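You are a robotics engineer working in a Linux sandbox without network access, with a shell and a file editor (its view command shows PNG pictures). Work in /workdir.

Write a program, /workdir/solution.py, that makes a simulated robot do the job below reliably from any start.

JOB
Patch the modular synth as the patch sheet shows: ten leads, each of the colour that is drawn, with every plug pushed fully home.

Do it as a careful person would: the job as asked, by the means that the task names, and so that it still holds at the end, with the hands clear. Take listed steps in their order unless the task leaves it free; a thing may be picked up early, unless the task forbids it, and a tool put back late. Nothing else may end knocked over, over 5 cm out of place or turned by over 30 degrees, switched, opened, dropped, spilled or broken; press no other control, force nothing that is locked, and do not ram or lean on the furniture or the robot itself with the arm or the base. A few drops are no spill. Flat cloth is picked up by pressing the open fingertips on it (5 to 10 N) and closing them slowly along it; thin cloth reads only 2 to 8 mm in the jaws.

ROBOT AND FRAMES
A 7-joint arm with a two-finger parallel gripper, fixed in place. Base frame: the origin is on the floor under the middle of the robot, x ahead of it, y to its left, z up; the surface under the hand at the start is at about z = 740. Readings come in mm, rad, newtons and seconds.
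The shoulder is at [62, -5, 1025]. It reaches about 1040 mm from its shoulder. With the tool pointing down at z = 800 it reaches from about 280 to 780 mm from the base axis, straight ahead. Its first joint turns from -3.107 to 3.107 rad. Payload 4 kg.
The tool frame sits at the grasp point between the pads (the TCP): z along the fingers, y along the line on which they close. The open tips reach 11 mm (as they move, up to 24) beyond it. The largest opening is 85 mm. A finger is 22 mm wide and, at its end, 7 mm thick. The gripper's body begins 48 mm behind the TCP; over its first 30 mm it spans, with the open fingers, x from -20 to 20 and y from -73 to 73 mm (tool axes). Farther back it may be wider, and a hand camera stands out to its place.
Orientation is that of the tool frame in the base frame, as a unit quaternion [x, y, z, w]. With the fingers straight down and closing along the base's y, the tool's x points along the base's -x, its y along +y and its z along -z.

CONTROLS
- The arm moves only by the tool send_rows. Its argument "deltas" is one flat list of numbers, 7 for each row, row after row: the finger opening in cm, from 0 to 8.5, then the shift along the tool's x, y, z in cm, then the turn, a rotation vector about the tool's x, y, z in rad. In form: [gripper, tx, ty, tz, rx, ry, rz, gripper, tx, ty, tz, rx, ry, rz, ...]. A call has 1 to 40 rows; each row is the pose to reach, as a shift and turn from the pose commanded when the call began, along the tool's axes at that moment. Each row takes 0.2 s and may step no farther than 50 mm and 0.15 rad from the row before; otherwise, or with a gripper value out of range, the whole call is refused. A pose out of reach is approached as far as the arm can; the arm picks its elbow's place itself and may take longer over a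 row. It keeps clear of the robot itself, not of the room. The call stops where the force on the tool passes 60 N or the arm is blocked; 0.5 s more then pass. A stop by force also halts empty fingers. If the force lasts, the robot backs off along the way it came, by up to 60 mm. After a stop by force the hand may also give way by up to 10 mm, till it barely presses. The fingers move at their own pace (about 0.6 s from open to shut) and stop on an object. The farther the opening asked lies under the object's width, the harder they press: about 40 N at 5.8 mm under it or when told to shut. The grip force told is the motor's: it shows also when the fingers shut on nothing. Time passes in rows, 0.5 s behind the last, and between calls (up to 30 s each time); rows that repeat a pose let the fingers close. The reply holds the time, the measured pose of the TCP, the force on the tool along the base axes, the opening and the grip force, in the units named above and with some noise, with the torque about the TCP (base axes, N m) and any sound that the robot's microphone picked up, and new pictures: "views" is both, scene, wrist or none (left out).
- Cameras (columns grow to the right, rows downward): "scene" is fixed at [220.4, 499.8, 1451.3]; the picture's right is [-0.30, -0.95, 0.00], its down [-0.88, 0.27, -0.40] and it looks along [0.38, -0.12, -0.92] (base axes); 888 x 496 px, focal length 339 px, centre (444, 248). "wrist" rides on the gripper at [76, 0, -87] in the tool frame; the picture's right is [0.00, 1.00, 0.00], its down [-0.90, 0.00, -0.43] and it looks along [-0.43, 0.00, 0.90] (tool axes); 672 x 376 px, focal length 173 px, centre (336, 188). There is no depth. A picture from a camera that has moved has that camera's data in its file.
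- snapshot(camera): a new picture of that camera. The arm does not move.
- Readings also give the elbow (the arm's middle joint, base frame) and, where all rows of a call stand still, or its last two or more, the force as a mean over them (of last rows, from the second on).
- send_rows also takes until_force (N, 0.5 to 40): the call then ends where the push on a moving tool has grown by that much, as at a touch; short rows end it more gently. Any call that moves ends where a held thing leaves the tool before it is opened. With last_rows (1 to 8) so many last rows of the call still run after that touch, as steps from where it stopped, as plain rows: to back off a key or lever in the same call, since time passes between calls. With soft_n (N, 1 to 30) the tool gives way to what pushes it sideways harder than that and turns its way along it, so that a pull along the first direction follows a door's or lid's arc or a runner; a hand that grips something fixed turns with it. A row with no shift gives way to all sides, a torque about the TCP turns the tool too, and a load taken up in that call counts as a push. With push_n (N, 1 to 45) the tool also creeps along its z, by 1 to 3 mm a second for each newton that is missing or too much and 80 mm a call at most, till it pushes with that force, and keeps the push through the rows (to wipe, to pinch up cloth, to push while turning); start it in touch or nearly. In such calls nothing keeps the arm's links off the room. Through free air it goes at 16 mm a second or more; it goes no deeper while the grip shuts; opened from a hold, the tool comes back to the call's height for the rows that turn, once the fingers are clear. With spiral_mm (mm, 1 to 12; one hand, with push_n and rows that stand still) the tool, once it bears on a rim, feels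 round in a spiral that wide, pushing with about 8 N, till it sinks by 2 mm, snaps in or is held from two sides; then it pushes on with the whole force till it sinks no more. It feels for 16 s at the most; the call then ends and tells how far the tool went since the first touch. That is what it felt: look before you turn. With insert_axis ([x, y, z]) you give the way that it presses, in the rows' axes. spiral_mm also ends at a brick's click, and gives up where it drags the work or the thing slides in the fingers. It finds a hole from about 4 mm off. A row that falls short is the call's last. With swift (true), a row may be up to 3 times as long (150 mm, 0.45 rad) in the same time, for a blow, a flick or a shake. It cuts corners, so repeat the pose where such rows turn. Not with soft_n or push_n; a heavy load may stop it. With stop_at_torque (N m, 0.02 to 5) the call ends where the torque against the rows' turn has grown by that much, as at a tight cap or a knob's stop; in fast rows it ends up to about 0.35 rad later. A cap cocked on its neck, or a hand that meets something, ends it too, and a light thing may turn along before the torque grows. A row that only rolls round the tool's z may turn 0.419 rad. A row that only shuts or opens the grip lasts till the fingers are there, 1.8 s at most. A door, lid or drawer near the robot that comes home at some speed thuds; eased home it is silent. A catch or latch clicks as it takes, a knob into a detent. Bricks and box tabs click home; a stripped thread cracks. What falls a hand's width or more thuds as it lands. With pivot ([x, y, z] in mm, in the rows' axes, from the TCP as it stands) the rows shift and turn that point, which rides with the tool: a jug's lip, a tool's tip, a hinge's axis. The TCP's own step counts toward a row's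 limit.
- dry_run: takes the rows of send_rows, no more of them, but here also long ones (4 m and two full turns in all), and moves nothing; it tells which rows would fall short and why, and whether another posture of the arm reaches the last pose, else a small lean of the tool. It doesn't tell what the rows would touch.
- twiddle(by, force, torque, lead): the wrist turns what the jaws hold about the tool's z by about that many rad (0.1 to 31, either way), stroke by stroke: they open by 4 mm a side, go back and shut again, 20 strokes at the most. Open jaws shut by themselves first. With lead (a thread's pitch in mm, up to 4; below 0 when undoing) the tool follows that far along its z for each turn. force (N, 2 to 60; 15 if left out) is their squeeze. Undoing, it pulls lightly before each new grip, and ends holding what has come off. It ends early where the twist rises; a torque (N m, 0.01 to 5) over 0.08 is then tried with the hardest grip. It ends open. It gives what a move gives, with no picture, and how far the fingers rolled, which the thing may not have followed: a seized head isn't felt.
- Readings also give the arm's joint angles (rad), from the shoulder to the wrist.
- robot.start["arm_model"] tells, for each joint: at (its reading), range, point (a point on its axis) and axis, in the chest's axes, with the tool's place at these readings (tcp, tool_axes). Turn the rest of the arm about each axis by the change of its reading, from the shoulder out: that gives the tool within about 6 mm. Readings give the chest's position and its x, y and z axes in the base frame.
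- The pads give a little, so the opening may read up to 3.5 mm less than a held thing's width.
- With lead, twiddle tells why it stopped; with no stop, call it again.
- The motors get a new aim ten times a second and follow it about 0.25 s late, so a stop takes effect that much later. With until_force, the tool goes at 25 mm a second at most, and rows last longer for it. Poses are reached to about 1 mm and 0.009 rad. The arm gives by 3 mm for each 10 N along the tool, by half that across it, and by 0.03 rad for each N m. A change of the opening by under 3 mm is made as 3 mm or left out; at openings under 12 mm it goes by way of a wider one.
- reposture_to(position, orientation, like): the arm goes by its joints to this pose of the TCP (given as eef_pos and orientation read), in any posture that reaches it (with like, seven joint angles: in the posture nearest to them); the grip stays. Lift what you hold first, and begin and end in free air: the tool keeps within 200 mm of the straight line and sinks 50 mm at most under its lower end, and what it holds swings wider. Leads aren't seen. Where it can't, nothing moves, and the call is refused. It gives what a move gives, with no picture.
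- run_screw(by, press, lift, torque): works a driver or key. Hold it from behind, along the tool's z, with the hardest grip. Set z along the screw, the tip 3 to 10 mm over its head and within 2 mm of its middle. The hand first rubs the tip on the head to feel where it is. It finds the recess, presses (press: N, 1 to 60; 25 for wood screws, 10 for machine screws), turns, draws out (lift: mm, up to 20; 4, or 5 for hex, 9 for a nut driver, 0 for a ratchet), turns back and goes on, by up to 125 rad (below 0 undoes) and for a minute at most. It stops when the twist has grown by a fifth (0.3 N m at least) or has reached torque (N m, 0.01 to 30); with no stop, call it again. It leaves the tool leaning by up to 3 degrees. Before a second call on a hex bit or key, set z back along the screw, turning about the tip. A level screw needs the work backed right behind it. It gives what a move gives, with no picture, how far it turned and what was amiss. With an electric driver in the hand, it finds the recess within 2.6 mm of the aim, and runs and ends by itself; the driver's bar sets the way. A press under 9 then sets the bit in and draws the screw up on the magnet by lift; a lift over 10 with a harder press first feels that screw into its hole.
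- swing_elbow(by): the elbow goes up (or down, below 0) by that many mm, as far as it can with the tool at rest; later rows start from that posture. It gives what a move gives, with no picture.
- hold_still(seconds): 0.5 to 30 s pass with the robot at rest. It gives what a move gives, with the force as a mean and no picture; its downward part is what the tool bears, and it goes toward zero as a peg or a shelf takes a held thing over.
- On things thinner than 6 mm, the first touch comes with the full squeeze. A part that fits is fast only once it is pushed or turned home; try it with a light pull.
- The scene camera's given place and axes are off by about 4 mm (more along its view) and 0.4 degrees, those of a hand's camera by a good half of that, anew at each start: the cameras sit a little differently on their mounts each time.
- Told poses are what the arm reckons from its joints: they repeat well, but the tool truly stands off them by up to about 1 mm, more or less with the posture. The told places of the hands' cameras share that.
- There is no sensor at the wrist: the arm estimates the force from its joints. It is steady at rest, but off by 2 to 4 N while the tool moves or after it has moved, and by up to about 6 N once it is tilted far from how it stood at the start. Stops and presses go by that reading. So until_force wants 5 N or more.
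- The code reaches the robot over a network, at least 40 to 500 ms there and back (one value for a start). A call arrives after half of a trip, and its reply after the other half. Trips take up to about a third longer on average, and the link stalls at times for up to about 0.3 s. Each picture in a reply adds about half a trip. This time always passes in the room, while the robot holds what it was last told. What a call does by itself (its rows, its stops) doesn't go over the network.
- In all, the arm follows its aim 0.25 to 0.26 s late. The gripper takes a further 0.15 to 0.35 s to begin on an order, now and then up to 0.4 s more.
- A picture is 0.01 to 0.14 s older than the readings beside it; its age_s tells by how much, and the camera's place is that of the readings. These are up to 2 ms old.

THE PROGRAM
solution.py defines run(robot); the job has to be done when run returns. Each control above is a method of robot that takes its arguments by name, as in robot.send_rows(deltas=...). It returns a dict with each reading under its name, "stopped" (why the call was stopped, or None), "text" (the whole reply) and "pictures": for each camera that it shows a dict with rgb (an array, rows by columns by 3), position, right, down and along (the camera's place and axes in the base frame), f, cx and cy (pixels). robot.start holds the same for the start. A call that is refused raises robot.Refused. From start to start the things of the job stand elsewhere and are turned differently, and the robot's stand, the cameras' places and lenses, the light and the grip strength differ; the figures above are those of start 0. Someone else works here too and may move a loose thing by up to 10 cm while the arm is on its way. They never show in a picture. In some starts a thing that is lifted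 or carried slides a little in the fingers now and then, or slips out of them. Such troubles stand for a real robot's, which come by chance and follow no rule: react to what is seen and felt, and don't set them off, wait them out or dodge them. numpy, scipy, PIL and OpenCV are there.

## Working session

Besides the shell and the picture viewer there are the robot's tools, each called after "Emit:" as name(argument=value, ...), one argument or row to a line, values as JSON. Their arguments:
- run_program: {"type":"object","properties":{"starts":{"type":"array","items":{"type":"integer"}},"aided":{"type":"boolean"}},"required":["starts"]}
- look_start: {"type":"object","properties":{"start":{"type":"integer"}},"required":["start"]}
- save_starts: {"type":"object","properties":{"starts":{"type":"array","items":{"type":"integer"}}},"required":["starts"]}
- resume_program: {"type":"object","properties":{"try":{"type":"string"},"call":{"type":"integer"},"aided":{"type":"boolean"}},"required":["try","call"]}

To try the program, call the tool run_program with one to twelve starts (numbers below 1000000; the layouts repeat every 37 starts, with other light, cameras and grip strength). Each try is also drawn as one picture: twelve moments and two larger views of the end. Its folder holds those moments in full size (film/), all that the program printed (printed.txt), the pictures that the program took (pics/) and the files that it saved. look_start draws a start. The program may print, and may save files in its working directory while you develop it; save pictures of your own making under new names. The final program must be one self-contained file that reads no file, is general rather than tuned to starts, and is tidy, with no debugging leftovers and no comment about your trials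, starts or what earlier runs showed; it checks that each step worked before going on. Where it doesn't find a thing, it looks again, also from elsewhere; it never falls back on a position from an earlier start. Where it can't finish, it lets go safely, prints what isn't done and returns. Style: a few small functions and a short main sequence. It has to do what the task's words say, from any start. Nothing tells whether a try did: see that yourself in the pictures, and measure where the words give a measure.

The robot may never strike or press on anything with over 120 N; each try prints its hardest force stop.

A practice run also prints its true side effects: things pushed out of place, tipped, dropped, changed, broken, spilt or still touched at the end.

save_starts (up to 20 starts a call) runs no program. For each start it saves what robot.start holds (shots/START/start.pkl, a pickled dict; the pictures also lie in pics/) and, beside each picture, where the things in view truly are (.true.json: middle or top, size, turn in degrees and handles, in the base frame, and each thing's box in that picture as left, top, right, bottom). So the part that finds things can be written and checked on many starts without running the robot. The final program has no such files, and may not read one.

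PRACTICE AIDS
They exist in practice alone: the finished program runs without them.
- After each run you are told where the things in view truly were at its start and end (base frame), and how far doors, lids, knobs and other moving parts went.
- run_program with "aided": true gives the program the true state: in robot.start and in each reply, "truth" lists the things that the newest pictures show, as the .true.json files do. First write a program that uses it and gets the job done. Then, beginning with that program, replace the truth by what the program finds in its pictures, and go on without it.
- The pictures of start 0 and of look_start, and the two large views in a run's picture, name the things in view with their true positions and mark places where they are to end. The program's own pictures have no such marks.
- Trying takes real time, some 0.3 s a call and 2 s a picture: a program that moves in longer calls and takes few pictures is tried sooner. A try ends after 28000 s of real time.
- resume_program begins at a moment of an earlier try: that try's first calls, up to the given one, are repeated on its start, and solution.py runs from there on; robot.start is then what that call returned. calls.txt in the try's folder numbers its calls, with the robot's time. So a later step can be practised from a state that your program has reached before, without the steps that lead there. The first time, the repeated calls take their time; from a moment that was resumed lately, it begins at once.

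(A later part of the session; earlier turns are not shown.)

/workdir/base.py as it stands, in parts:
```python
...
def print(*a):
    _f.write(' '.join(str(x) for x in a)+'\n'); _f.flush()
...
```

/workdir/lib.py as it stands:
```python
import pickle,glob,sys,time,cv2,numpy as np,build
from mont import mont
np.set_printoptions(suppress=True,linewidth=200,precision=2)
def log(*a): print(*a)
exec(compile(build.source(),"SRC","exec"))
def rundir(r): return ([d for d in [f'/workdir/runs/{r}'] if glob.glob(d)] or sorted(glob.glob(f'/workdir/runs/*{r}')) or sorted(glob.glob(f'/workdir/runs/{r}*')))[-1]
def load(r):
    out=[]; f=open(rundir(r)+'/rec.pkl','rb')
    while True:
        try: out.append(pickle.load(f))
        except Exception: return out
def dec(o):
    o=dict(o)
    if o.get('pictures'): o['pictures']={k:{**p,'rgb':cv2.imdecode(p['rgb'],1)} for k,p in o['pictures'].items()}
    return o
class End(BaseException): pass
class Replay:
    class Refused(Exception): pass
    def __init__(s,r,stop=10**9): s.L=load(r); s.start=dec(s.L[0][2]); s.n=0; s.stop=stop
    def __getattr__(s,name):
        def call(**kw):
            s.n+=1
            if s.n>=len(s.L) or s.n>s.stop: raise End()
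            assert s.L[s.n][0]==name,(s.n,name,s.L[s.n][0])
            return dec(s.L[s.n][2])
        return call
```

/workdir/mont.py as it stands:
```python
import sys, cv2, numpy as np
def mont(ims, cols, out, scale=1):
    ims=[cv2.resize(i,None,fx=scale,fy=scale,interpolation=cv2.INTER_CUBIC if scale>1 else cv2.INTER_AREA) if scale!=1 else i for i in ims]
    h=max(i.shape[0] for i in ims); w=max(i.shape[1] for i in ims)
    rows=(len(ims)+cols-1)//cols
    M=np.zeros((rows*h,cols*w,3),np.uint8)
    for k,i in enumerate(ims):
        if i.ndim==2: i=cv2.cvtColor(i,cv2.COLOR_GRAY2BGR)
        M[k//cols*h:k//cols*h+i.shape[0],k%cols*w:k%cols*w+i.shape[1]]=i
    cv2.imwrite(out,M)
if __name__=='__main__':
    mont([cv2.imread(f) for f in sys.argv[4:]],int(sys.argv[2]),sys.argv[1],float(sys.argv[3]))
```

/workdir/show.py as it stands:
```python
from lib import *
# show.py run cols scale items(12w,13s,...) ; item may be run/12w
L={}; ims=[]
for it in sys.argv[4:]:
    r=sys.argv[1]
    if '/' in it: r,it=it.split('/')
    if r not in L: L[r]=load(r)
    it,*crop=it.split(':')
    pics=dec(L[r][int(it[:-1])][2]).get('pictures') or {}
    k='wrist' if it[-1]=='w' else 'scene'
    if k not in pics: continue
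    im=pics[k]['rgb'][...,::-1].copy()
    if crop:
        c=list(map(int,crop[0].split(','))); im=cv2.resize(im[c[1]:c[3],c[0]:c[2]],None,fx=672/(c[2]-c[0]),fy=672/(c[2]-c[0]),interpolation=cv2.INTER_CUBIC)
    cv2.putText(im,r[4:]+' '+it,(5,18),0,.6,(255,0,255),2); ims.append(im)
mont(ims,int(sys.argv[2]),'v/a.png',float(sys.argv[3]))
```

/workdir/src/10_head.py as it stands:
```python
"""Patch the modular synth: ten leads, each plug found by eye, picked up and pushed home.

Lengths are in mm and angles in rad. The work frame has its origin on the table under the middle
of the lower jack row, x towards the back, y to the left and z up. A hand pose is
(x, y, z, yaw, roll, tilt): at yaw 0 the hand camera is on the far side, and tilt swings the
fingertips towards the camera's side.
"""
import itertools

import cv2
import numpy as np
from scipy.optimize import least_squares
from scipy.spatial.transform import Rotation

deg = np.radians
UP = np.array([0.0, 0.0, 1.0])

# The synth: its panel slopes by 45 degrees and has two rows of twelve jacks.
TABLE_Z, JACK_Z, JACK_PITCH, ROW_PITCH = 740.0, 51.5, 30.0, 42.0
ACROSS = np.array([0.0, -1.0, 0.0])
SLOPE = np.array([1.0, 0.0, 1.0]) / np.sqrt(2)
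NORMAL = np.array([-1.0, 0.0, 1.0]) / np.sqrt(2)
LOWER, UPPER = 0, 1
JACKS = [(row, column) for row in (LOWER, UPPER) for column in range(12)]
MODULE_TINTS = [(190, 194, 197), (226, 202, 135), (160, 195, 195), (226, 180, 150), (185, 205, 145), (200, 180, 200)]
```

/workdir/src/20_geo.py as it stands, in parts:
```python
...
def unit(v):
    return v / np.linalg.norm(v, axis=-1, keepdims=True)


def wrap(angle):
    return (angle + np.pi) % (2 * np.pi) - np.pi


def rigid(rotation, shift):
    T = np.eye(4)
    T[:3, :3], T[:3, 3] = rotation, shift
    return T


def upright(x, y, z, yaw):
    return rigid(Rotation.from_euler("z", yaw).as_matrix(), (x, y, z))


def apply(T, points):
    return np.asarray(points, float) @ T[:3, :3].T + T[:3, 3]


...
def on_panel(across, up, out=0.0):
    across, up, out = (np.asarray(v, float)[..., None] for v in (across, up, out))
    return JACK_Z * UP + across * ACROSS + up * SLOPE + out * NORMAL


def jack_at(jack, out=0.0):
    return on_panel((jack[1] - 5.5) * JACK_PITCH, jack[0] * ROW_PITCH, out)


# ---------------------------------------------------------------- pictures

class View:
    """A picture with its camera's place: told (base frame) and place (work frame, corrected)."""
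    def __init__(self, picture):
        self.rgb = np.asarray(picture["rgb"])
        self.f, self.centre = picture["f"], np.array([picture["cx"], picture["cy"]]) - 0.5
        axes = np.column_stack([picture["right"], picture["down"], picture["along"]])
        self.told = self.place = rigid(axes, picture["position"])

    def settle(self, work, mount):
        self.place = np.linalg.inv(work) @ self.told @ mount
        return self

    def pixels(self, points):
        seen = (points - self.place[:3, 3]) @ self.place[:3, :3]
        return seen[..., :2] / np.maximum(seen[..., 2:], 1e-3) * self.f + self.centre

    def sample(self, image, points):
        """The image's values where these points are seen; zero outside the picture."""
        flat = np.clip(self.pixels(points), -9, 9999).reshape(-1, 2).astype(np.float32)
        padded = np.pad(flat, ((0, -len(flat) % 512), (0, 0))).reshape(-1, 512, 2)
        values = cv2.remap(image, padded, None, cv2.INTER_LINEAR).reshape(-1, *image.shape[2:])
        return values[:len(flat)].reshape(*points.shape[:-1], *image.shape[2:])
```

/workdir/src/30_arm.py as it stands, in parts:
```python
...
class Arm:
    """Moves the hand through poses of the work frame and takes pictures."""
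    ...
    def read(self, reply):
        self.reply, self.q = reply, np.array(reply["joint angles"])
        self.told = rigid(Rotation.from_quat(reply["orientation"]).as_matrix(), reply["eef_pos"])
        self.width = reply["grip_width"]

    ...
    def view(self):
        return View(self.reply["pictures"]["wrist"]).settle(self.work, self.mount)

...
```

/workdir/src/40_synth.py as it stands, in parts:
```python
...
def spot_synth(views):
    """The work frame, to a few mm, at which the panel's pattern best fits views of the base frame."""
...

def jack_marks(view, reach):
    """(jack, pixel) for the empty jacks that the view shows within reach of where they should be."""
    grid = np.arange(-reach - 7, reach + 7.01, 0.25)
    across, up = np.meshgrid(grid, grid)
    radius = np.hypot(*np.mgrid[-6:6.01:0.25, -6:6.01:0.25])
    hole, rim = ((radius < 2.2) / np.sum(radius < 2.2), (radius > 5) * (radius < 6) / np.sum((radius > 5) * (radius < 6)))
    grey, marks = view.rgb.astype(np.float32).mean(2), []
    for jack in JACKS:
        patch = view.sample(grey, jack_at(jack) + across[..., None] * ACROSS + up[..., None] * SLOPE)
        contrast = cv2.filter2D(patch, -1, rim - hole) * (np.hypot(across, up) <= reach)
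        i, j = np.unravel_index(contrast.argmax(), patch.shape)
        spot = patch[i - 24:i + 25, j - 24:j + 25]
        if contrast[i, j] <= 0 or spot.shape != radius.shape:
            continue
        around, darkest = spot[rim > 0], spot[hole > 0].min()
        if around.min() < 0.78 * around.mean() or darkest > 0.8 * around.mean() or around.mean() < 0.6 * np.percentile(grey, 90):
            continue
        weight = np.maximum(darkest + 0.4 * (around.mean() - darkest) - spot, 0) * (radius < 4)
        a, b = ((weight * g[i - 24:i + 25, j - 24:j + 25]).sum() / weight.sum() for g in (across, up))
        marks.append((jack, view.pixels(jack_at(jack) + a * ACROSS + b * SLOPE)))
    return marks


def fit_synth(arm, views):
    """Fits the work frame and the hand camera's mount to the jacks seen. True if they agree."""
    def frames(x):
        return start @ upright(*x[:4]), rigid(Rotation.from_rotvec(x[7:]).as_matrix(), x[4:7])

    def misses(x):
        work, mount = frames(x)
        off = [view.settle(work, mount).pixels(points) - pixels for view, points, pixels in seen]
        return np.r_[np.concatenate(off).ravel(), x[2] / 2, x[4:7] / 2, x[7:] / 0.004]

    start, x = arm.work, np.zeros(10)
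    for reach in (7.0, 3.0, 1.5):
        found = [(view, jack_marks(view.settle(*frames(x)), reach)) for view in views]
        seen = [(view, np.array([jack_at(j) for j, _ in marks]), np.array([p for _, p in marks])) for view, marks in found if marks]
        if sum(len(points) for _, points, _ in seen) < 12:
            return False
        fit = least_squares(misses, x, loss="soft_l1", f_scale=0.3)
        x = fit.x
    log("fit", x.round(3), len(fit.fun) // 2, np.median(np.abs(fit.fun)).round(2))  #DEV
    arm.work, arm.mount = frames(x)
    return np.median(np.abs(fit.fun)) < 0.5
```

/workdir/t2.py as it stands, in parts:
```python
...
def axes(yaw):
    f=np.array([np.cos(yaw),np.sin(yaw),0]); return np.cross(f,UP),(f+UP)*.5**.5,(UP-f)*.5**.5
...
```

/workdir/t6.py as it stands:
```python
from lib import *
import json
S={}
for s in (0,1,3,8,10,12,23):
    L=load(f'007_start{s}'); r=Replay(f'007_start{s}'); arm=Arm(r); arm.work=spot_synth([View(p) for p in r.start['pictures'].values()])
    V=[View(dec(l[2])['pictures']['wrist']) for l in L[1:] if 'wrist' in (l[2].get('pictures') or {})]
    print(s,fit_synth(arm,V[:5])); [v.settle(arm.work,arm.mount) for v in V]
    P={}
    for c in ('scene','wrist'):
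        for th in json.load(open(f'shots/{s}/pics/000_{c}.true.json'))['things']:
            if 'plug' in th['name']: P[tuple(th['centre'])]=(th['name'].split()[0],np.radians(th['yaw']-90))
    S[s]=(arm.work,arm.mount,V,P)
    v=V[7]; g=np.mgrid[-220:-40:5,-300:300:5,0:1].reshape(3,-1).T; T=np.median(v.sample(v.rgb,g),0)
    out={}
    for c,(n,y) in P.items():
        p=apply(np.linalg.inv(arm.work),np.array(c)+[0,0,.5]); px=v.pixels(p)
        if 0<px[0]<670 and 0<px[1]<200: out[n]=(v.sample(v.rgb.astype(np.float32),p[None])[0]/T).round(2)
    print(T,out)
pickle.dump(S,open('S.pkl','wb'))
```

View /workdir/v/a.png

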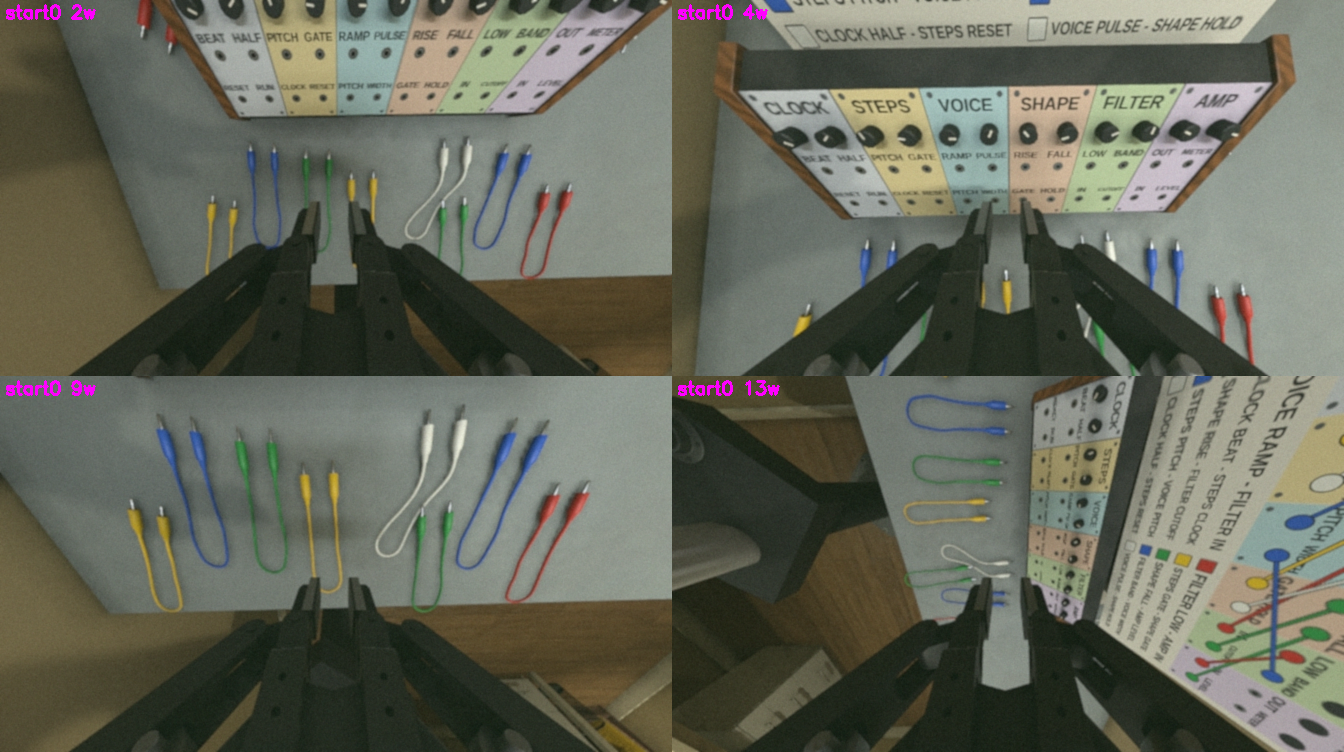

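```bash
cd /workdir && python3 - <<'E'
from lib import *
L=load('007_start0'); r=Replay('007_start0'); arm=Arm(r); arm.work=spot_synth([View(p) for p in r.start['pictures'].values()])
print(r.start['arm_model'])
V=[View(dec(l[2])['pictures']['wrist']).settle(arm.work,arm.mount) for l in L[1:] if 'wrist' in (l[2].get('pictures') or {})]
ims=[]
for v in V[:5]:
    a,u=np.meshgrid(np.arange(-190,190,.5),np.arange(60,-25,-.5))
    im=v.sample(v.rgb,on_panel(a,u))[...,::-1].copy()
    for j in JACKS: cv2.circle(im,(int(((j[1]-5.5)*30+190)*2),int((60-42*j[0])*2)),14,(0,0,255),1)
    ims.append(im); print(len(jack_marks(v,7)), np.percentile(v.rgb.mean(2),90))
cv2.imwrite('v/a.png',np.vstack(ims[:3]))
E
python3 show.py 007_start10 3 0.66 9w:250,20,450,130 007_start12/9w:330,0,530,110 007_start23/9w:330,0,530,110; cp v/a.png v/b.png
python3 - <<'E'
import os
os.chdir('/workdir')
from lib import *
L=load('007_start0'); r=Replay('007_start0'); arm=Arm(r); arm.work=spot_synth([View(p) for p in r.start['pictures'].values()])
V=[View(dec(l[2])['pictures']['wrist']).settle(arm.work,arm.mount) for l in L[1:] if 'wrist' in (l[2].get('pictures') or {})]
ims=[]
for v in V[:5]:
    a,u=np.meshgrid(np.arange(-190,190,.5),np.arange(60,-25,-.5))
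    im=v.sample(v.rgb,on_panel(a,u))[...,::-1].copy()
    for j in JACKS: cv2.circle(im,(int(((j[1]-5.5)*30+190)*2),int((60-42*j[0])*2)),14,(0,0,255),1)
    ims.append(im)
cv2.imwrite('v/a.png',np.vstack(ims[:3]))
E
```

```text
{'at': [0.34278, 0.24016, -0.29985, 1.35787, 0.07034, 1.55352, 2.50594], 'range': [[-3.05433, 3.05433], [-2.19911, 2.19911], [-3.05433, 3.05433], [0.03491, 2.53073], [-3.05433, 3.05433], [-2.04204, 2.04204], [-3.05433, 3.05433]], 'point': [[60.0, 0.0, -128.4], [61.8, -5.1, 0.0], [111.1, 5.8, 204.3], [154.4, 27.7, 409.1], [318.3, 156.5, 406.1], [403.5, 219.6, 404.3], [403.4, 219.7, 236.9]], 'axis': [[0.0, 0.0, 1.0], [-0.3362, 0.9418, 0.0], [-0.224, -0.0799, -0.9713], [-0.5913, 0.8034, 0.0702], [-0.8046, -0.5936, 0.0168], [-0.5937, 0.8047, -0.0001], [-0.0004, -0.0002, 1.0]], 'slides': [False, False, False, False, False, False, False], 'tcp': [403.5, 219.8, 94.8], 'tool_axes': [[-1.0, 0.0, -0.0004], [0.0, 1.0, 0.0002], [0.0004, 0.0002, -1.0]]}
0 150.0
0 158.0
4 175.0
0 181.33333333333334
1 182.0
```

View /workdir/v/a.png

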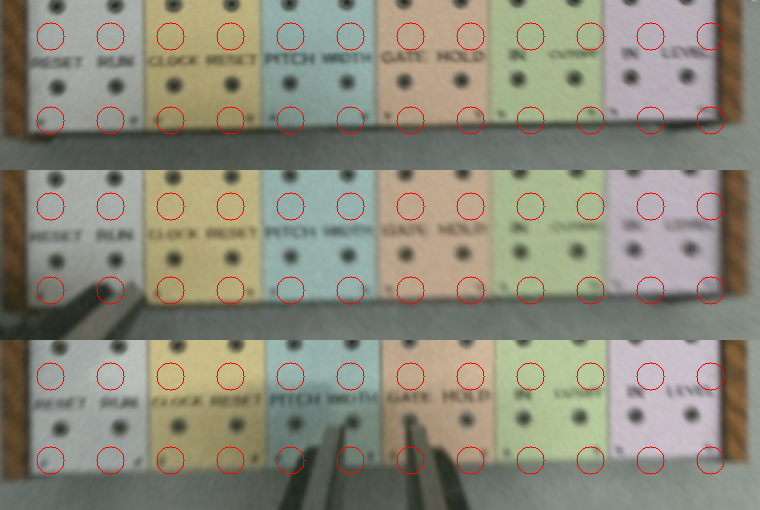

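View /workdir/v/b.png

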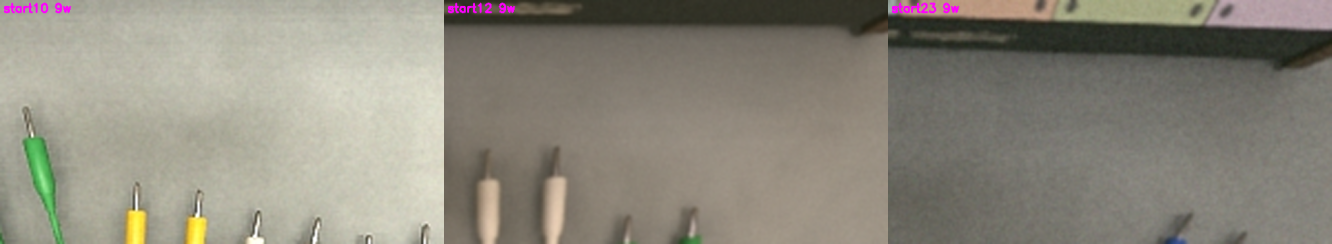

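```bash
cd /workdir && python3 - <<'E'
s=open('src/40_synth.py').read()
s=s.replace('''def jack_marks(view, reach):''','''def align_jacks(views):
    """The small shift and turn of the work frame that lays the jack rows on dark spots."""
    shifts = np.mgrid[-28:28.1:1.5, -16:16.1:1.5, 0:1].reshape(3, -1).T
    greys = [np.log(view.rgb.astype(np.float32).mean(2) + 12) for view in views]
    spots = [np.clip(cv2.medianBlur(grey, 5) * 0 + cv2.GaussianBlur(grey, (0, 0), 5) - cv2.GaussianBlur(grey, (0, 0), 1.5), 0, 0.5) for grey in greys]
    tried = []
    for yaw in deg(np.arange(-5, 5.1, 0.5)):
        points = apply(upright(0, 0, 0, yaw), [jack_at(jack) for jack in JACKS]) + shifts[:, None]
        score = sum(np.sqrt(view.sample(image, points)).sum(1) for view, image in zip(views, spots))
        tried.append((score.max(), *shifts[score.argmax()], yaw))
    return upright(*max(tried)[1:])


def jack_marks(view, reach):''').replace("cv2.medianBlur(grey, 5) * 0 + ","")
s=s.replace("start, x = arm.work, np.zeros(10)\n    for reach in (7.0, 3.0, 1.5):","start, x = arm.work @ align_jacks([view.settle(arm.work, arm.mount) for view in views]), np.zeros(10)\n    for reach in (6.0, 3.0, 1.5):")
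s=s.replace("x[2] / 2,","x[2] / 0.7,")
open('src/40_synth.py','w').write(s)
E
time python3 t6.py
```

```text
fit [-3.   -2.73 -0.14  0.01  1.26  2.68  5.7  -0.    0.    0.  ] 112 0.09
0 True
[111. 118. 110.] {'yellow': array([1.4 , 1.16, 0.45]), 'blue': array([0.44, 0.69, 1.33]), 'green': array([0.62, 1.15, 0.72])}
fit [ 1.02  3.69  1.41 -0.   -3.22 -1.34  1.09  0.   -0.    0.  ] 113 0.15
1 True
[123. 126. 117.] {'yellow': array([1.  , 0.83, 0.22]), 'blue': array([0.54, 0.78, 1.45]), 'green': array([0.74, 1.31, 0.83])}
fit [-0.24  1.16  0.99 -0.   -0.72  0.14  1.91 -0.    0.    0.  ] 94 0.1
3 True
[120.  116.  102.5] {'yellow': array([1.35, 1.1 , 0.34]), 'blue': array([0.45, 0.64, 1.27]), 'green': array([0.43, 0.96, 0.51])}
fit [-0.8  -0.25 -0.68  0.    0.74  0.14 -2.38 -0.   -0.    0.  ] 109 0.09
8 True
[109. 107.  96.] {'yellow': array([1.4 , 1.14, 0.35]), 'blue': array([0.48, 0.7 , 1.35]), 'red': array([1.25, 0.54, 0.49]), 'green': array([0.54, 1.14, 0.66])}
fit [-2.98 -1.87 -0.97  0.   -0.3   3.81  2.62 -0.    0.    0.  ] 94 0.23
10 True
[176. 175. 158.] {'yellow': array([1.41, 1.19, 0.26]), 'blue': array([0.47, 0.68, 1.29]), 'red': array([1.38, 0.68, 0.64]), 'green': array([0.59, 1.16, 0.69])}
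fit [-0.34  1.07 -0.2   0.   -0.12  0.44  4.08  0.   -0.01  0.  ] 111 0.22
12 True
[127. 118. 105.] {'yellow': array([1.26, 1.04, 0.27]), 'blue': array([0.48, 0.69, 1.27]), 'green': array([0.41, 0.89, 0.49])}
fit [ 0.69 -1.27  1.12 -0.01 -0.02 -1.17 -1.83  0.    0.01  0.01] 112 0.12
23 True
[107. 105.  97.] {'yellow': array([1.41, 1.14, 0.33]), 'blue': array([0.41, 0.65, 1.24]), 'green': array([0.55, 1.09, 0.64])}
real	0m20.809s
user	0m19.887s
sys	0m1.979s
```

```bash
cd /workdir && python3 - <<'E'
from lib import *
S=pickle.load(open('S.pkl','rb'))
ims=[]
for s in (10,12,0,23):
    work,mount,V,P=S[s]
    row=[]
    for c,(n,y) in list(P.items()):
        p=apply(np.linalg.inv(work),np.array(c)); yaw=y-np.arctan2(work[1,0],work[0,0])
        best=min(V[5:10],key=lambda v: np.linalg.norm(v.place[:2,3]-p[:2]))
        if np.linalg.norm(best.place[:2,3]-p[:2])>110: continue
        a=np.array([np.cos(yaw),np.sin(yaw),0]); b=np.cross(UP,a)
        u,w=np.meshgrid(np.arange(-45,35,.25),np.arange(-12,12,.25))
        im=best.sample(best.rgb,p+[0,0,.5]+u[...,None]*a+w[...,None]*b)[...,::-1].copy()
        for x in (-24,-15,10,24): im[:12,int((x+45)*4)]=(255,0,255); im[-12:,int((x+45)*4)]=(255,0,255)
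        row.append(im)
    row=(row+[np.zeros_like(row[0])]*4)[:4]
    ims.append(np.hstack(row))
cv2.imwrite('v/a.png',np.vstack(ims))
E
```

```text
(no output)
```

View /workdir/v/a.png

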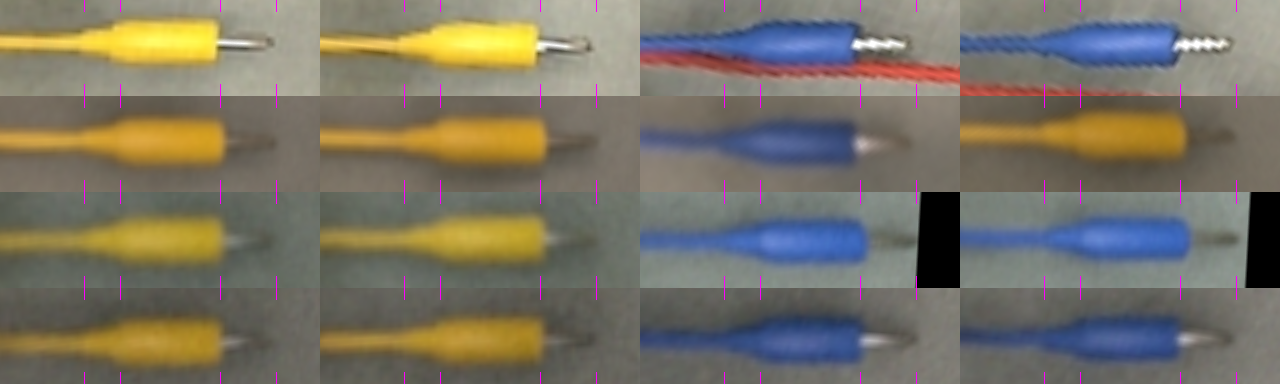

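```bash
cd /workdir && cat > src/50_plugs.py <<'E'

# ---------------------------------------------------------------- finding plugs

def paint(view, colour):
    """How much each pixel looks like the colour of a lead, from 0 to about 1."""
    if colour not in view.paints:
        rgb = cv2.GaussianBlur(view.rgb.astype(np.float32), (0, 0), 0.6) / view.grey.astype(np.float32)
        level = rgb.mean(2)
        chroma = (rgb - level[..., None]) / (level[..., None] + 0.15)
        strength = np.linalg.norm(chroma, axis=2)
        if colour == "white":
            ground = cv2.medianBlur(np.clip(level * 90, 1, 255).astype(np.uint8), 35) / np.float32(90)
            amount = np.clip((level / np.maximum(ground, 0.6) - 1.02) / 0.22, 0, 1) * np.clip(2.5 - strength / 0.08, 0, 1)
        else:
            hue = np.array(LEAD_TINTS[colour], np.float32) - np.mean(LEAD_TINTS[colour])
            hue = hue / (np.mean(LEAD_TINTS[colour]) + 0.15)
            along = chroma @ unit(hue)
            aside = np.sqrt(np.maximum(strength ** 2 - along ** 2, 0))
            amount = np.clip((along - 4 * np.maximum(aside - 0.04 - 0.16 * along, 0)) / np.linalg.norm(hue), 0, 1.1)
        view.paints[colour] = amount.astype(np.float32)
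    return view.paints[colour]


def outline():
    """Points just in and just outside a plug's outline: along, aside, bulge, step and weight."""
    edges = [(u, r, 0, 0, 1) for u, r in PROFILE] + [(HALF_BODY, 3.7, 4.1, 1, 0)] * 3
    points = [(u, side * (r + out * gap * across), bulge, out * gap * ahead, -out) for u, r, bulge, ahead, across in edges
              for side in (-1, 1) for gap in (0.8, 1.9, 3.0) for out in (-1, 1) if r - gap > -0.5]
    along, aside, bulge, step, weight = np.array(points).T
    return along, aside, bulge, step, 2 * weight / len(weight)


def likeness(view, colour, middles, axes, shape=outline()):
    """How well plugs with these middles and axes fit the view, and how much of each it shows."""
    along, aside, bulge, step, weight = (v[:, None] for v in shape)
    sight = unit(middles - view.place[:3, 3])
    side = unit(np.cross(axes, sight))
    ahead, facing = np.cross(sight, side), np.abs((axes * sight).sum(-1))[:, None, None]
    points = middles[:, None] + along * axes[:, None] + aside * side[:, None] + (bulge * facing + step) * ahead[:, None]
    return view.sample(paint(view, colour), points) @ weight[:, 0]


def heading(yaw, pitch=0.0):
    return np.stack([np.cos(yaw) * np.cos(pitch), np.sin(yaw) * np.cos(pitch), -np.sin(pitch) + 0 * yaw], -1)


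def resting_height(pitch):
    dip = np.sin(pitch)
    return np.maximum(PLUG_RADIUS * np.cos(pitch) + HALF_BODY * np.abs(dip), 1.7 + TIP * dip)


def climb(score, crowd, spread, rounds=14):
    """The best of a crowd of guesses after some rounds of ever smaller changes, and its score."""
    rng = np.random.default_rng(0)
    for k in range(rounds):
        best = crowd[np.argsort(-score(crowd))[:max(4, 24 - 3 * k)]]
        children = best[rng.integers(len(best), size=200)] + rng.normal(size=(200, len(spread))) * spread * 0.8 ** k
        crowd = np.vstack([best, best.mean(0), children])
    scores = score(crowd)
    return crowd[scores.argmax()], scores.max()


def fit_plug(views, colour, seed, eye):
    """The plug (x, y, z, yaw, pitch) near the sight line from eye to seed, and how well it fits."""
    def score(plugs):
        lift = plugs[:, 2] - resting_height(plugs[:, 4])
        fit = np.mean([likeness(view, colour, plugs[:, :3], heading(*plugs[:, 3:].T)) for view in views], 0)
        return fit - 0.002 * np.sqrt(np.abs(lift) + 1) - 0.02 * np.maximum(-1 - lift, 0) - 0.04 * plugs[:, 4] ** 2

    rng, n = np.random.default_rng(1), 900
    rise = 45 * rng.random(n) ** 4 * (len(views) > 1)
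    places = seed + np.outer(rise, (eye - seed) / (eye - seed)[2]) + rng.normal(size=(n, 3)) * (2.5, 2.5, 0)
    crowd = np.column_stack([places, rng.uniform(-np.pi, np.pi, n), rng.normal(size=n) * rise / 60])
    found = climb(score, crowd, np.array([2, 2, 1.5, 0.15, 0.12]), 8)[0]
    flipped = np.r_[found[:3] - 4 * heading(*found[3:]), found[3] + np.pi, -found[4]]
    return max((climb(score, plug[None], np.array([2, 2, 1.5, 0.1, 0.12])) for plug in (found, flipped)), key=lambda pair: pair[1])


def on_synth(points, margin=0.0):
    return (np.abs(points[..., 1]) < 192 + margin) & (points[..., 0] > -21 - margin)


def blobs(view, colour):
    """Places just over the table at which the view shows something as thick as a plug."""
    grid = np.moveaxis(np.mgrid[-330:200:2, -480:440:2, 6:7][..., 0], 0, -1).astype(float)
    image = view.sample(paint(view, colour), grid)
    blob = cv2.GaussianBlur(image, (0, 0), 2) - cv2.GaussianBlur(image, (0, 0), 8)
    peaks = (blob == cv2.dilate(blob, np.ones((9, 9)))) & (blob > 0.25)
    return [place for place in grid[peaks] if not on_synth(place) and view.shows(place)]


def find_plugs(views, colour, near=None, within=np.inf):
    """The loose plugs of one colour that the views agree on, best fit first."""
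    found = []
    for view in views:
        for seed in blobs(view, colour):
            witnesses = [other for other in views if other.shows(seed)]
            known = any(np.linalg.norm(view.pixels(plug[:3]) - view.pixels(seed)) < 6 for _, plug in found)
            if known or near is not None and np.linalg.norm(seed - near[:3]) > within:
                continue
            plug, fit = fit_plug(witnesses, colour, seed, view.place[:3, 3])
            if fit > 0.25:
                found.append((fit, plug))
    plugs = []
    for fit, plug in sorted(found, key=lambda pair: -pair[0]):
        if all(np.linalg.norm((plug - other)[:3]) > 10 for other in plugs):
            plugs.append(np.r_[plug, fit])
            plug = plugs[-1]
    return plugs
E
python3 - <<'E'
s=open('/workdir/src/50_plugs.py').read()
s=s.replace("np.linalg.norm((plug - other)[:3]) > 10","np.linalg.norm(plug[:3] - other[:3]) > 10").replace("            plug = plugs[-1]\n","")
open('/workdir/src/50_plugs.py','w').write(s)
s=open('/workdir/src/10_head.py').read()
s+='''
# A plug, measured from the middle of its body: the pin's tip, the body's front and its profile.
TIP, HALF_BODY, PLUG_RADIUS = 26.5, 12.5, 5.5
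PROFILE = [(10, 5.5), (5, 5.5), (0, 5.5), (-5, 5.5), (-10, 5.5), (-16, 3.8), (-20, 3.0), (-25, 2.0)]
LEAD_TINTS = {"red": (1.3, 0.58, 0.55), "yellow": (1.35, 1.12, 0.3), "green": (0.5, 1.05, 0.6), "blue": (0.46, 0.68, 1.27), "white": (1.4, 1.4, 1.4)}
'''
open('/workdir/src/10_head.py','w').write(s)
s=open('/workdir/src/20_geo.py').read()
s=s.replace('''        self.told = self.place = rigid(axes, picture["position"])
''','''        self.told = self.place = rigid(axes, picture["position"])
        self.grey, self.paints = np.full(3, 120.0), {}
''')
s=s.replace('''    def sample(self, image''','''    def shows(self, point, margin=20.0):
        """Whether the hand camera sees all around this point, past the fingers and the synth."""
        eye = self.place[:3, 3]
        if (point - eye) @ self.place[:3, 2] < 40 or synth_gap(np.linspace(eye, point, 30)[:-3]).min() < 0:
            return False
        pixel, room = self.pixels(point), margin * self.f / np.linalg.norm(point - eye)
        u, v = (np.abs(pixel - self.centre)[0] - room) / self.f, (pixel[1] - self.centre[1] + room) / self.f
        return np.all((pixel > room) & (pixel < 2 * self.centre - room)) and (v < 0.05 or u > 0.25 + 1.6 * max(v - 0.25, 0))

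    def sample(self, image''')
s=s.replace('''

# ---------------------------------------------------------------- pictures''','''

def synth_gap(points):
    """How far points are from the synth's case, roughly; negative inside."""
    x, y, z = np.moveaxis(points, -1, 0)
    return np.max([(points - JACK_Z * UP) @ NORMAL, np.abs(y) - 192, -21 - x, x - 115, z - 127], 0)


# ---------------------------------------------------------------- pictures''')
open('/workdir/src/20_geo.py','w').write(s)
E
cat > t7.py <<'E'
from lib import *
S=pickle.load(open('S.pkl','rb'))
for s,(work,mount,V,P) in S.items():
    v=V[7]; g=np.mgrid[-220:-40:5,-300:300:5,0:1].reshape(3,-1).T; T=np.median(v.sample(v.rgb,g),0)
    for v in V: v.grey=T; v.paints={}
    t=time.time()
    TR=[(n,apply(np.linalg.inv(work),np.array(c)),y-np.arctan2(work[1,0],work[0,0])) for c,(n,y) in P.items()]
    print('start',s)
    for c in LEAD_TINTS:
        out=[]
        for p in find_plugs(V[:11],c):
            m=p[:3]+2.5*heading(*p[3:5]); e=[(m-q,wrap(p[3]-y)) for n,q,y in TR if n==c and np.linalg.norm(m-q)<15]
            out.append(f'{p[5]:.2f}'+(f'({e[0][0][0]:.1f},{e[0][0][1]:.1f},{np.degrees(e[0][1]):.0f})' if e else f'[{p[0]:.0f},{p[1]:.0f},{np.degrees(wrap(p[3])):.0f}]')+f'z{p[2]:.1f}p{np.degrees(p[4]):.0f}')
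        print('  ',c,*out)
    print(time.time()-t)
E
python3 t6.py >/dev/null; python3 t7.py
```

```text
< truncated: earlier output is in /tmp/bash_jobs.1000/f89716b549f5/stdout >
5.7p0 0.34[-226,-288,-173]z5.5p-4 0.34[-134,-254,-172]z6.3p-1 0.33[-144,-253,-175]z5.8p1 0.33[-172,-288,-175]z5.2p-3 0.32[64,305,26]z5.1p3 0.32[-218,-251,-8]z4.8p-1 0.32[-196,-251,-169]z4.9p-2 0.32[-195,-287,-2]z5.7p-6 0.32[-172,-250,179]z5.1p-2 0.31[86,304,8]z4.5p-0 0.31[-244,-276,157]z5.5p-4 0.29[83,267,5]z4.5p0
   yellow 0.64(-1.1,-0.3,-0)z6.4p-2 0.63(-2.0,0.1,0)z6.5p-2 0.62(-0.4,-0.6,-2)z7.4p-3 0.59(-0.4,-0.1,-1)z7.1p-2 0.35[-142,291,-27]z6.1p-3 0.33[-161,263,-23]z5.7p-1 0.31[-136,32,-3]z7.0p-7 0.30[-258,308,151]z6.7p-9 0.28[-255,72,-170]z5.8p-6 0.27[-252,40,169]z6.3p-8 0.27[-257,342,173]z6.5p-7 0.27[-224,337,142]z5.1p-1 0.26[-226,294,-17]z5.7p-5 0.26[-153,71,165]z5.1p3 0.26[-155,37,165]z5.0p2 0.25[-215,332,144]z5.8p-4 0.25[-166,33,178]z7.2p-3 0.25[-169,72,167]z4.7p1
   green 0.67[-109,101,8]z6.2p-1 0.65(-2.0,0.3,-0)z6.3p-0 0.64[-114,135,8]z6.2p-2 0.63(-1.7,0.1,-1)z6.3p-1 0.31[-112,-112,-4]z6.5p-5 0.29[-232,-72,-165]z9.5p-9 0.28[-149,133,177]z5.5p-0 0.28[-241,-82,81]z8.6p-15 0.27[-155,97,-179]z4.9p1 0.27[-159,132,179]z4.9p1 0.27[-232,124,178]z4.6p-1 0.27[-246,116,-162]z5.9p-7 0.27[-152,-73,172]z7.6p-4 0.26[-176,130,178]z4.5p-0 0.26[-131,-110,176]z9.0p-10 0.26[-172,94,-177]z4.4p0 0.25[-207,83,-167]z7.3p-13
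   blue 0.62(-2.5,0.3,-0)z6.3p-1 0.61(-1.6,0.1,-1)z6.4p-1 0.60[-123,206,-7]z7.2p-2 0.58[-127,172,-7]z6.9p-2 0.37[-258,188,160]z5.6p-5 0.30[-246,175,-173]z9.5p-16 0.29[-217,-171,-158]z6.2p-8 0.29[-218,221,-3]z5.4p-4 0.28[-216,181,2]z4.9p-2 0.28[-113,-192,-158]z5.7p2 0.28[-236,183,163]z5.1p-3 0.28[-184,181,168]z4.9p0 0.27[-112,-151,16]z4.7p-1 0.27[-235,223,5]z5.8p-6 0.27[-124,-155,-172]z8.6p-8 0.27[-160,213,164]z6.5p1 0.26[-172,180,5]z5.8p-6 0.26[-212,-206,-177]z5.8p-6 0.26[-165,-201,-164]z6.7p-9 0.25[-177,-203,7]z6.6p-8 0.25[-139,-193,-172]z7.4p-6 0.25[-183,216,166]z5.3p-1 0.25[-142,-158,-173]z7.8p-5
   white 0.74[131,-272,-157]z5.4p-3 0.68[-83,-8,14]z7.5p-1 0.68[-83,-40,15]z7.7p-0 0.61[173,194,77]z6.9p3 0.57[-6,-168,-73]z47.5p-33 0.52[154,263,99]z13.3p-20 0.49[165,270,-154]z6.7p-7 0.44[101,-246,159]z9.5p-23 0.41[-264,-273,-81]z4.5p0 0.39[-262,-286,-79]z4.4p-0 0.38[-202,-67,176]z5.9p4 0.37[-216,-37,-161]z5.4p-4 0.36[-131,-50,-172]z5.9p4 0.35[-150,-56,-170]z6.1p1 0.34[-165,-60,27]z6.3p4 0.34[-120,-51,14]z10.8p-11 0.33[200,316,85]z6.9p9 0.33[-286,202,79]z6.3p-8 0.33[-197,-26,178]z4.0p-0 0.33[-285,185,-73]z7.0p-10 0.33[-123,-14,-176]z5.8p3 0.31[-144,-19,18]z4.2p-0 0.31[-288,218,83]z5.5p-4 0.30[-155,-20,-179]z4.5p0 0.29[-177,-23,15]z4.0p-0 0.29[-279,56,78]z6.7p-11 0.28[-270,-124,-79]z4.5p-0 0.27[-278,42,-72]z6.7p-10 0.27[-279,69,80]z6.5p-6 0.26[-95,-261,18]z5.6p-5
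135.10248351097107
start 8
   red 0.78[-75,-241,-10]z6.3p-0 0.77[-80,-274,-9]z6.5p-1 0.76(-0.3,-0.4,-179)z6.7p-1 0.75(-0.0,-0.5,-179)z6.8p-2 0.41(12.8,-0.5,-178)z7.3p-6 0.36[109,319,2]z5.3p-4 0.34[98,320,167]z5.0p-2 0.33[-214,-221,-176]z5.7p-6 0.33[-115,-272,-178]z6.5p1 0.32[32,314,12]z5.8p2 0.32[-128,-269,-14]z6.3p-8 0.32[-109,-238,180]z6.4p-0 0.31[22,313,11]z6.7p1 0.31[31,279,171]z5.7p-5 0.31[-124,-235,177]z5.5p2 0.30[-141,-268,179]z5.2p-0 0.30[49,314,8]z5.6p-2 0.30[-152,-266,179]z5.0p-2 0.29[51,278,4]z4.7p-1 0.28[-163,-264,179]z5.3p-4 0.28[-194,-261,-177]z5.0p-2 0.28[-146,-229,170]z5.0p-2 0.28[-168,-227,-176]z4.7p-1 0.28[-185,-224,-19]z4.8p-1 0.28[-209,-259,179]z5.1p-3 0.27[94,273,-3]z4.4p0
   yellow 0.63(-1.4,-0.4,0)z6.4p-1 0.62(-1.6,-0.5,0)z6.4p-1 0.61(-1.6,-0.7,1)z6.4p-1 0.60(-1.3,-0.7,0)z6.4p-1 0.30[-241,253,-180]z6.3p-8 0.27[-251,261,-76]z6.7p-10 0.25[-243,289,-171]z5.3p-4
   green 0.70[-99,115,8]z6.3p-1 0.68[-94,81,8]z6.4p-1 0.65(-1.7,-0.7,-0)z6.3p-1 0.64(-1.8,-1.0,1)z6.4p-2 0.33[-92,-92,11]z6.5p-5 0.31[-117,112,8]z6.1p-4 0.27[-103,-133,-157]z5.5p1 0.26[-119,74,2]z5.1p-3 0.26[-109,-99,-159]z5.4p-0 0.26[-225,62,176]z6.3p-8 0.25[-141,77,-179]z4.9p2
   blue 0.61[-125,201,16]z6.4p-1 0.61(-1.5,-1.1,0)z6.6p-1 0.61(-2.3,-0.9,1)z6.3p-1 0.60[-116,168,16]z6.5p-1 0.30[-248,133,179]z5.8p-6 0.30[-163,-188,-164]z7.2p-1 0.29[-223,179,-175]z5.6p-5 0.28[-250,168,-160]z5.6p-5
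Still running in the background as job /tmp/bash_jobs.1000/f89716b549f5 (pid 1799).
```

```bash
cd /workdir && kill -- -$(cat /tmp/bash_jobs.1000/f89716b549f5/pid); python3 - <<'E'
s=open('/workdir/src/50_plugs.py').read()
a=s.index('def outline'); b=s.index('def heading')
s=s[:a]+'''def outline():
    """Points just in and just outside a plug's outline, as factors of five vectors, and their weights."""
    edges = [(u, r, 0, 0, 1) for u, r in PROFILE] + [(HALF_BODY, r, np.sqrt(30 - r * r), 1, 0) for r in (2.8, 3.4, 4.0)]
    points = np.array([(1, u, side * (r + out * gap * across), bulge, out * gap * ahead, -out)
                       for u, r, bulge, ahead, across in edges
                       for side in (-1, 1) for gap in (0.8, 1.9, 3.0) for out in (-1, 1) if r - gap * across > 0], np.float32)
    return points[:, :5].T.copy(), 2 * points[:, 5] / len(points)


def likeness(view, colour, middles, axes, shape=outline()):
    """How well plugs with these middles and axes fit the view: about 0.7 at best."""
    middles, axes = (middles - view.place[:3, 3]) @ view.place[:3, :3], axes @ view.place[:3, :3]
    sight = unit(middles)
    facing = (axes * sight).sum(1, keepdims=True)
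    ahead = unit(axes - facing * sight)
    vectors = np.stack([middles, axes, np.cross(ahead, sight), np.abs(facing) * ahead, ahead]).T.astype(np.float32)
    x, y, z = vectors @ shape[0]
    scale = np.float32(view.f) / np.maximum(z, 1)
    seen = cv2.remap(paint(view, colour), x * scale + np.float32(view.centre[0]), y * scale + np.float32(view.centre[1]), cv2.INTER_LINEAR)
    return seen @ shape[1]


'''+s[b:]
a=s.index('def blobs'); 
s=s[:a]+'''def blobs(view, colour):
    """Places just over the table at which the view shows something shaped like a plug."""
    grid = np.moveaxis(np.mgrid[-330:200:2, -480:440:2, 6:7][..., 0], 0, -1).astype(float)
    image = view.sample(paint(view, colour), grid)
    blob = cv2.GaussianBlur(image, (0, 0), 2) - cv2.GaussianBlur(image, (0, 0), 8)
    peaks = (blob == cv2.dilate(blob, np.ones((7, 7)))) & (blob > 0.2) & ~on_synth(grid)
    nudges = np.mgrid[-2:3:2, -2:3:2, 0:1, 0:2 * np.pi:np.pi / 12].reshape(4, -1).T
    return [place for place in grid[peaks] if view.shows(place)
            and likeness(view, colour, place + nudges[:, :3], heading(nudges[:, 3])).max() > 0.4]


def find_plugs(views, colour, near=None, within=np.inf):
    """The loose plugs of one colour that the views agree on, best fit first."""
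    found = []
    for view in views:
        for seed in blobs(view, colour):
            known = any(np.linalg.norm(view.pixels(plug[:3]) - view.pixels(seed)) < 6 for plug in found)
            if known or near is not None and np.linalg.norm(seed - near[:3]) > within:
                continue
            witnesses = sorted((other for other in views if other.shows(seed)), key=lambda other: np.linalg.norm(other.place[:3, 3] - seed))
            plug, fit = fit_plug(witnesses[:4], colour, seed, view.place[:3, 3])
            if fit > 0.4 and not on_synth(plug[:3]):
                found.append(np.r_[plug, fit])
    plugs = []
    for plug in sorted(found, key=lambda plug: -plug[5]):
        if all(np.linalg.norm(plug[:3] - other[:3]) > 10 for other in plugs):
            plugs.append(plug)
    return plugs
'''
open('/workdir/src/50_plugs.py','w').write(s)
E
timeout 500 python3 t7.py > v/t7.txt; cut -c1-260 v/t7.txt | sed 's/ z/z/g' | head -50
```

```text
start 0
   red 0.70[-141,-300,4]z6.0p-2 0.69[-143,-267,4]z6.0p-2 0.63(0.9,-1.0,-171)z7.5p-10 0.55(1.5,-0.4,-180)z7.0p-3
   yellow 0.56(-0.3,0.2,-1)z6.1p-1 0.53(-0.8,0.2,-2)z6.4p-4 0.51(-0.4,0.2,-0)z6.4p-4 0.49(-0.5,0.2,-1)z6.3p-3
   green 0.63[-83,107,-3]z6.1p-0 0.61[-85,73,-3]z5.9p-0 0.51(-0.9,-0.1,-0)z6.3p-3 0.51(-1.6,0.3,-1)z6.2p-3
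   blue 0.62(-0.9,0.4,-0)z6.3p-1 0.62(-0.4,-0.3,0)z6.4p-1 0.58[-74,153,-4]z6.3p-1 0.58[-72,187,-4]z6.3p-0
   white 0.82[-71,-98,5]z8.4p-2 0.78[89,-274,167]z7.7p-16 0.75[-68,-131,5]z8.4p-1 0.51[-287,-312,62]z9.2p-28
3.0524203777313232
start 1
   red 0.74(2.5,3.4,-177)z6.3p-4 0.71(2.7,3.1,-177)z6.1p-7 0.71[-89,-281,-4]z5.7p-1 0.71[-87,-247,-4]z5.7p-1
   yellow 0.68(1.2,3.6,1)z5.8p0 0.59(1.4,3.0,0)z6.3p-0 0.57(-0.7,2.4,0)z7.3p-4 0.54(-0.9,2.3,-0)z6.5p-3
   green 0.66[-120,71,21]z6.7p-2 0.64[-98,43,25]z6.5p-1 0.61(1.2,1.7,-0)z5.7p-1 0.61(0.9,1.8,0)z5.9p-1
   blue 0.66[-112,136,-26]z7.0p-4 0.61(1.5,2.4,-1)z6.0p-2 0.61[-97,166,-26]z6.9p-3 0.61(1.6,1.5,-0)z6.1p-2
   white 0.77[-90,-31,1]z8.1p1 0.74[-88,-66,0]z7.6p-3 0.60[6,-276,167]z8.9p-2 0.56[-2,-309,167]z6.5p1 0.50[200,267,21]z12.5p17
2.8207950592041016
start 3
   red 0.80[-99,-286,-2]z6.5p0 0.79[-99,-252,-2]z6.2p1 0.78(0.1,-0.1,-179)z6.5p-2 0.78(0.2,0.3,-180)z6.3p-3
   yellow 0.67(-0.4,-0.4,-2)z7.1p-4 0.67(-1.4,-0.3,-0)z7.2p-1 0.66(-2.1,0.1,0)z6.8p-1 0.58(-0.5,0.0,-1)z6.7p-2
   green 0.70[-109,101,8]z6.5p-1 0.70[-114,135,8]z6.7p-2 0.70(-1.3,0.3,-0)z6.2p-1 0.66(-1.2,0.0,-1)z6.0p-1
   blue 0.68(-1.4,0.3,-1)z6.4p-1 0.67(-1.0,0.2,-1)z6.3p-1 0.63[-123,206,-6]z7.6p-2 0.58[-127,172,-6]z6.9p-3
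   white 0.83[-82,-40,14]z9.3p2 0.81[-83,-8,14]z9.0p-4 0.72[131,-272,-154]z4.7p0 0.48[165,270,-156]z7.0p-7 0.44[-262,-272,-91]z6.7p11
2.795828342437744
start 8
   red 0.82[-75,-241,-9]z6.7p-1 0.82[-81,-274,-9]z6.6p-1 0.80(-0.4,-0.6,-179)z6.8p-2 0.79(-0.3,-0.3,-179)z6.6p-2
   yellow 0.66(-1.6,-0.5,1)z6.0p-0 0.65(-1.3,-0.6,0)z6.2p-2 0.63(-1.3,-0.4,-0)z5.8p-0 0.59(-1.9,-0.5,1)z6.9p-6
   green 0.71(-1.7,-0.7,-0)z6.6p-1 0.70[-99,115,8]z6.0p-1 0.70[-94,81,8]z5.9p-1 0.70(-1.7,-1.2,0)z6.6p-2
   blue 0.65(-1.6,-1.1,0)z6.7p-2 0.62(-2.3,-1.0,0)z6.8p-2 0.61[-125,201,16]z6.3p-1 0.59[-116,168,16]z6.7p-2
   white 0.86[-115,-17,10]z8.1p-3 0.81[-108,-51,10]z8.7p-2 0.61[42,-256,-167]z8.0p3 0.50[49,-289,-167]z7.5p-2
3.1306824684143066
start 10
   red 0.81[-83,-196,-24]z6.9p-1 0.80[-100,-226,-24]z6.8p-0 0.79(-0.7,-1.1,-179)z6.5p-1 0.74(-0.7,-1.1,-180)z6.5p-0
   yellow 0.67[-127,277,46]z6.2p-0 0.63(-1.2,-1.4,-1)z6.2p-1 0.56(-1.2,-1.4,-1)z4.7p-0 0.52(-1.6,-0.5,-0)z6.6p-4
   green 0.73(-0.8,-1.2,0)z4.7p-1 0.73[-91,79,7]z4.7p-0 0.66(-1.9,-0.5,-0)z8.7p5 0.65(-2.1,-0.6,-0)z7.6p-2
   blue 0.66[-81,176,4]z6.1p-1 0.66[-81,143,3]z5.9p-1 0.60(-1.8,-1.2,-0)z7.9p-4 0.58(-0.9,-0.6,-0)z7.0p1
   white 0.81[-139,-37,-6]z10.2p-4 0.70[-143,-70,-6]z9.1p-3 0.51[81,-289,-147]z8.2p-3 0.50[-289,-169,68]z6.7p-10 0.47[98,-315,-163]z10.2p-16 0.41[-292,-106,-89]z6.8p11
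3.3938684463500977
start 12
   red 0.77[-63,-339,-27]z6.7p1 0.73[-49,-309,-27]z6.6p1 0.50(-1.8,-5.7,172)z10.0p11
   yellow 0.61(0.3,-2.6,1)z6.8p0 0.58(-0.4,-1.5,0)z6.7p-0 0.54(-0.5,-3.1,0)z7.6p-1 0.53(-0.4,-1.5,0)z8.0p2
   green 0.60[-147,71,-1]z7.3p-3 0.57[-147,37,-1]z7.8p-2 0.57(-2.1,-2.1,0)z6.4p-1 0.55(-1.3,-1.6,-0)z6.4p-2
   blue 0.57[-73,122,12]z7.6p-0 0.56[-79,155,11]z7.6p-1 0.52(-2.1,-1.6,3)z8.2p-6 0.51(-2.1,-1.3,3)z8.2p-6
   white 0.84[-87,-16,1]z10.3p0 0.78[-87,-50,2]z9.3p-1 0.58[-19,-259,-169]z8.2p-1 0.57[189,222,-161]z14.9p8 0.53[88,-222,-11]z5.7p-2 0.53[-25,-226,-169]z9.0p1 0.42[-301,60,75]z7.9p-7
3.3248071670532227
start 23
   red 0.72[-73,-298,-5]z6.6p-1 0.71[-75,-332,-4]z6.5p-1 0.63(1.0,-1.9,-170)z7.9p-14 0.60(0.4,-3.0,-163)z9.0p-23
   yellow 0.57(-1.5,0.7,-1)z7.7p-2 0.53(0.1,-0.6,-2)z8.1p-3 0.52(-1.4,1.0,-1)z7.1p-6 0.46(-0.1,0.6,1)z6.5p1
   green 0.64[-103,93,1]z7.5p-1 0.62[-104,127,1]z7.1p-2 0.54(-2.1,0.7,0)z6.1p-2 0.53(-2.1,0.5,-0)z5.7p-2
   blue 0.57(-1.0,0.4,-1)z6.7p-1 0.56(-1.7,0.5,-0)z7.0p-2 0.47[-143,178,-2]z7.5p-2 0.45[-154,162,-29]z8.5p-11
   white 0.83[-130,-7,2]z8.9p-2 0.78[-129,-42,4]z8.0p-7 0.58[71,-277,-179]z8.8p-5 0.49[70,-311,180]z7.5p-3
2.9049899578094482
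```

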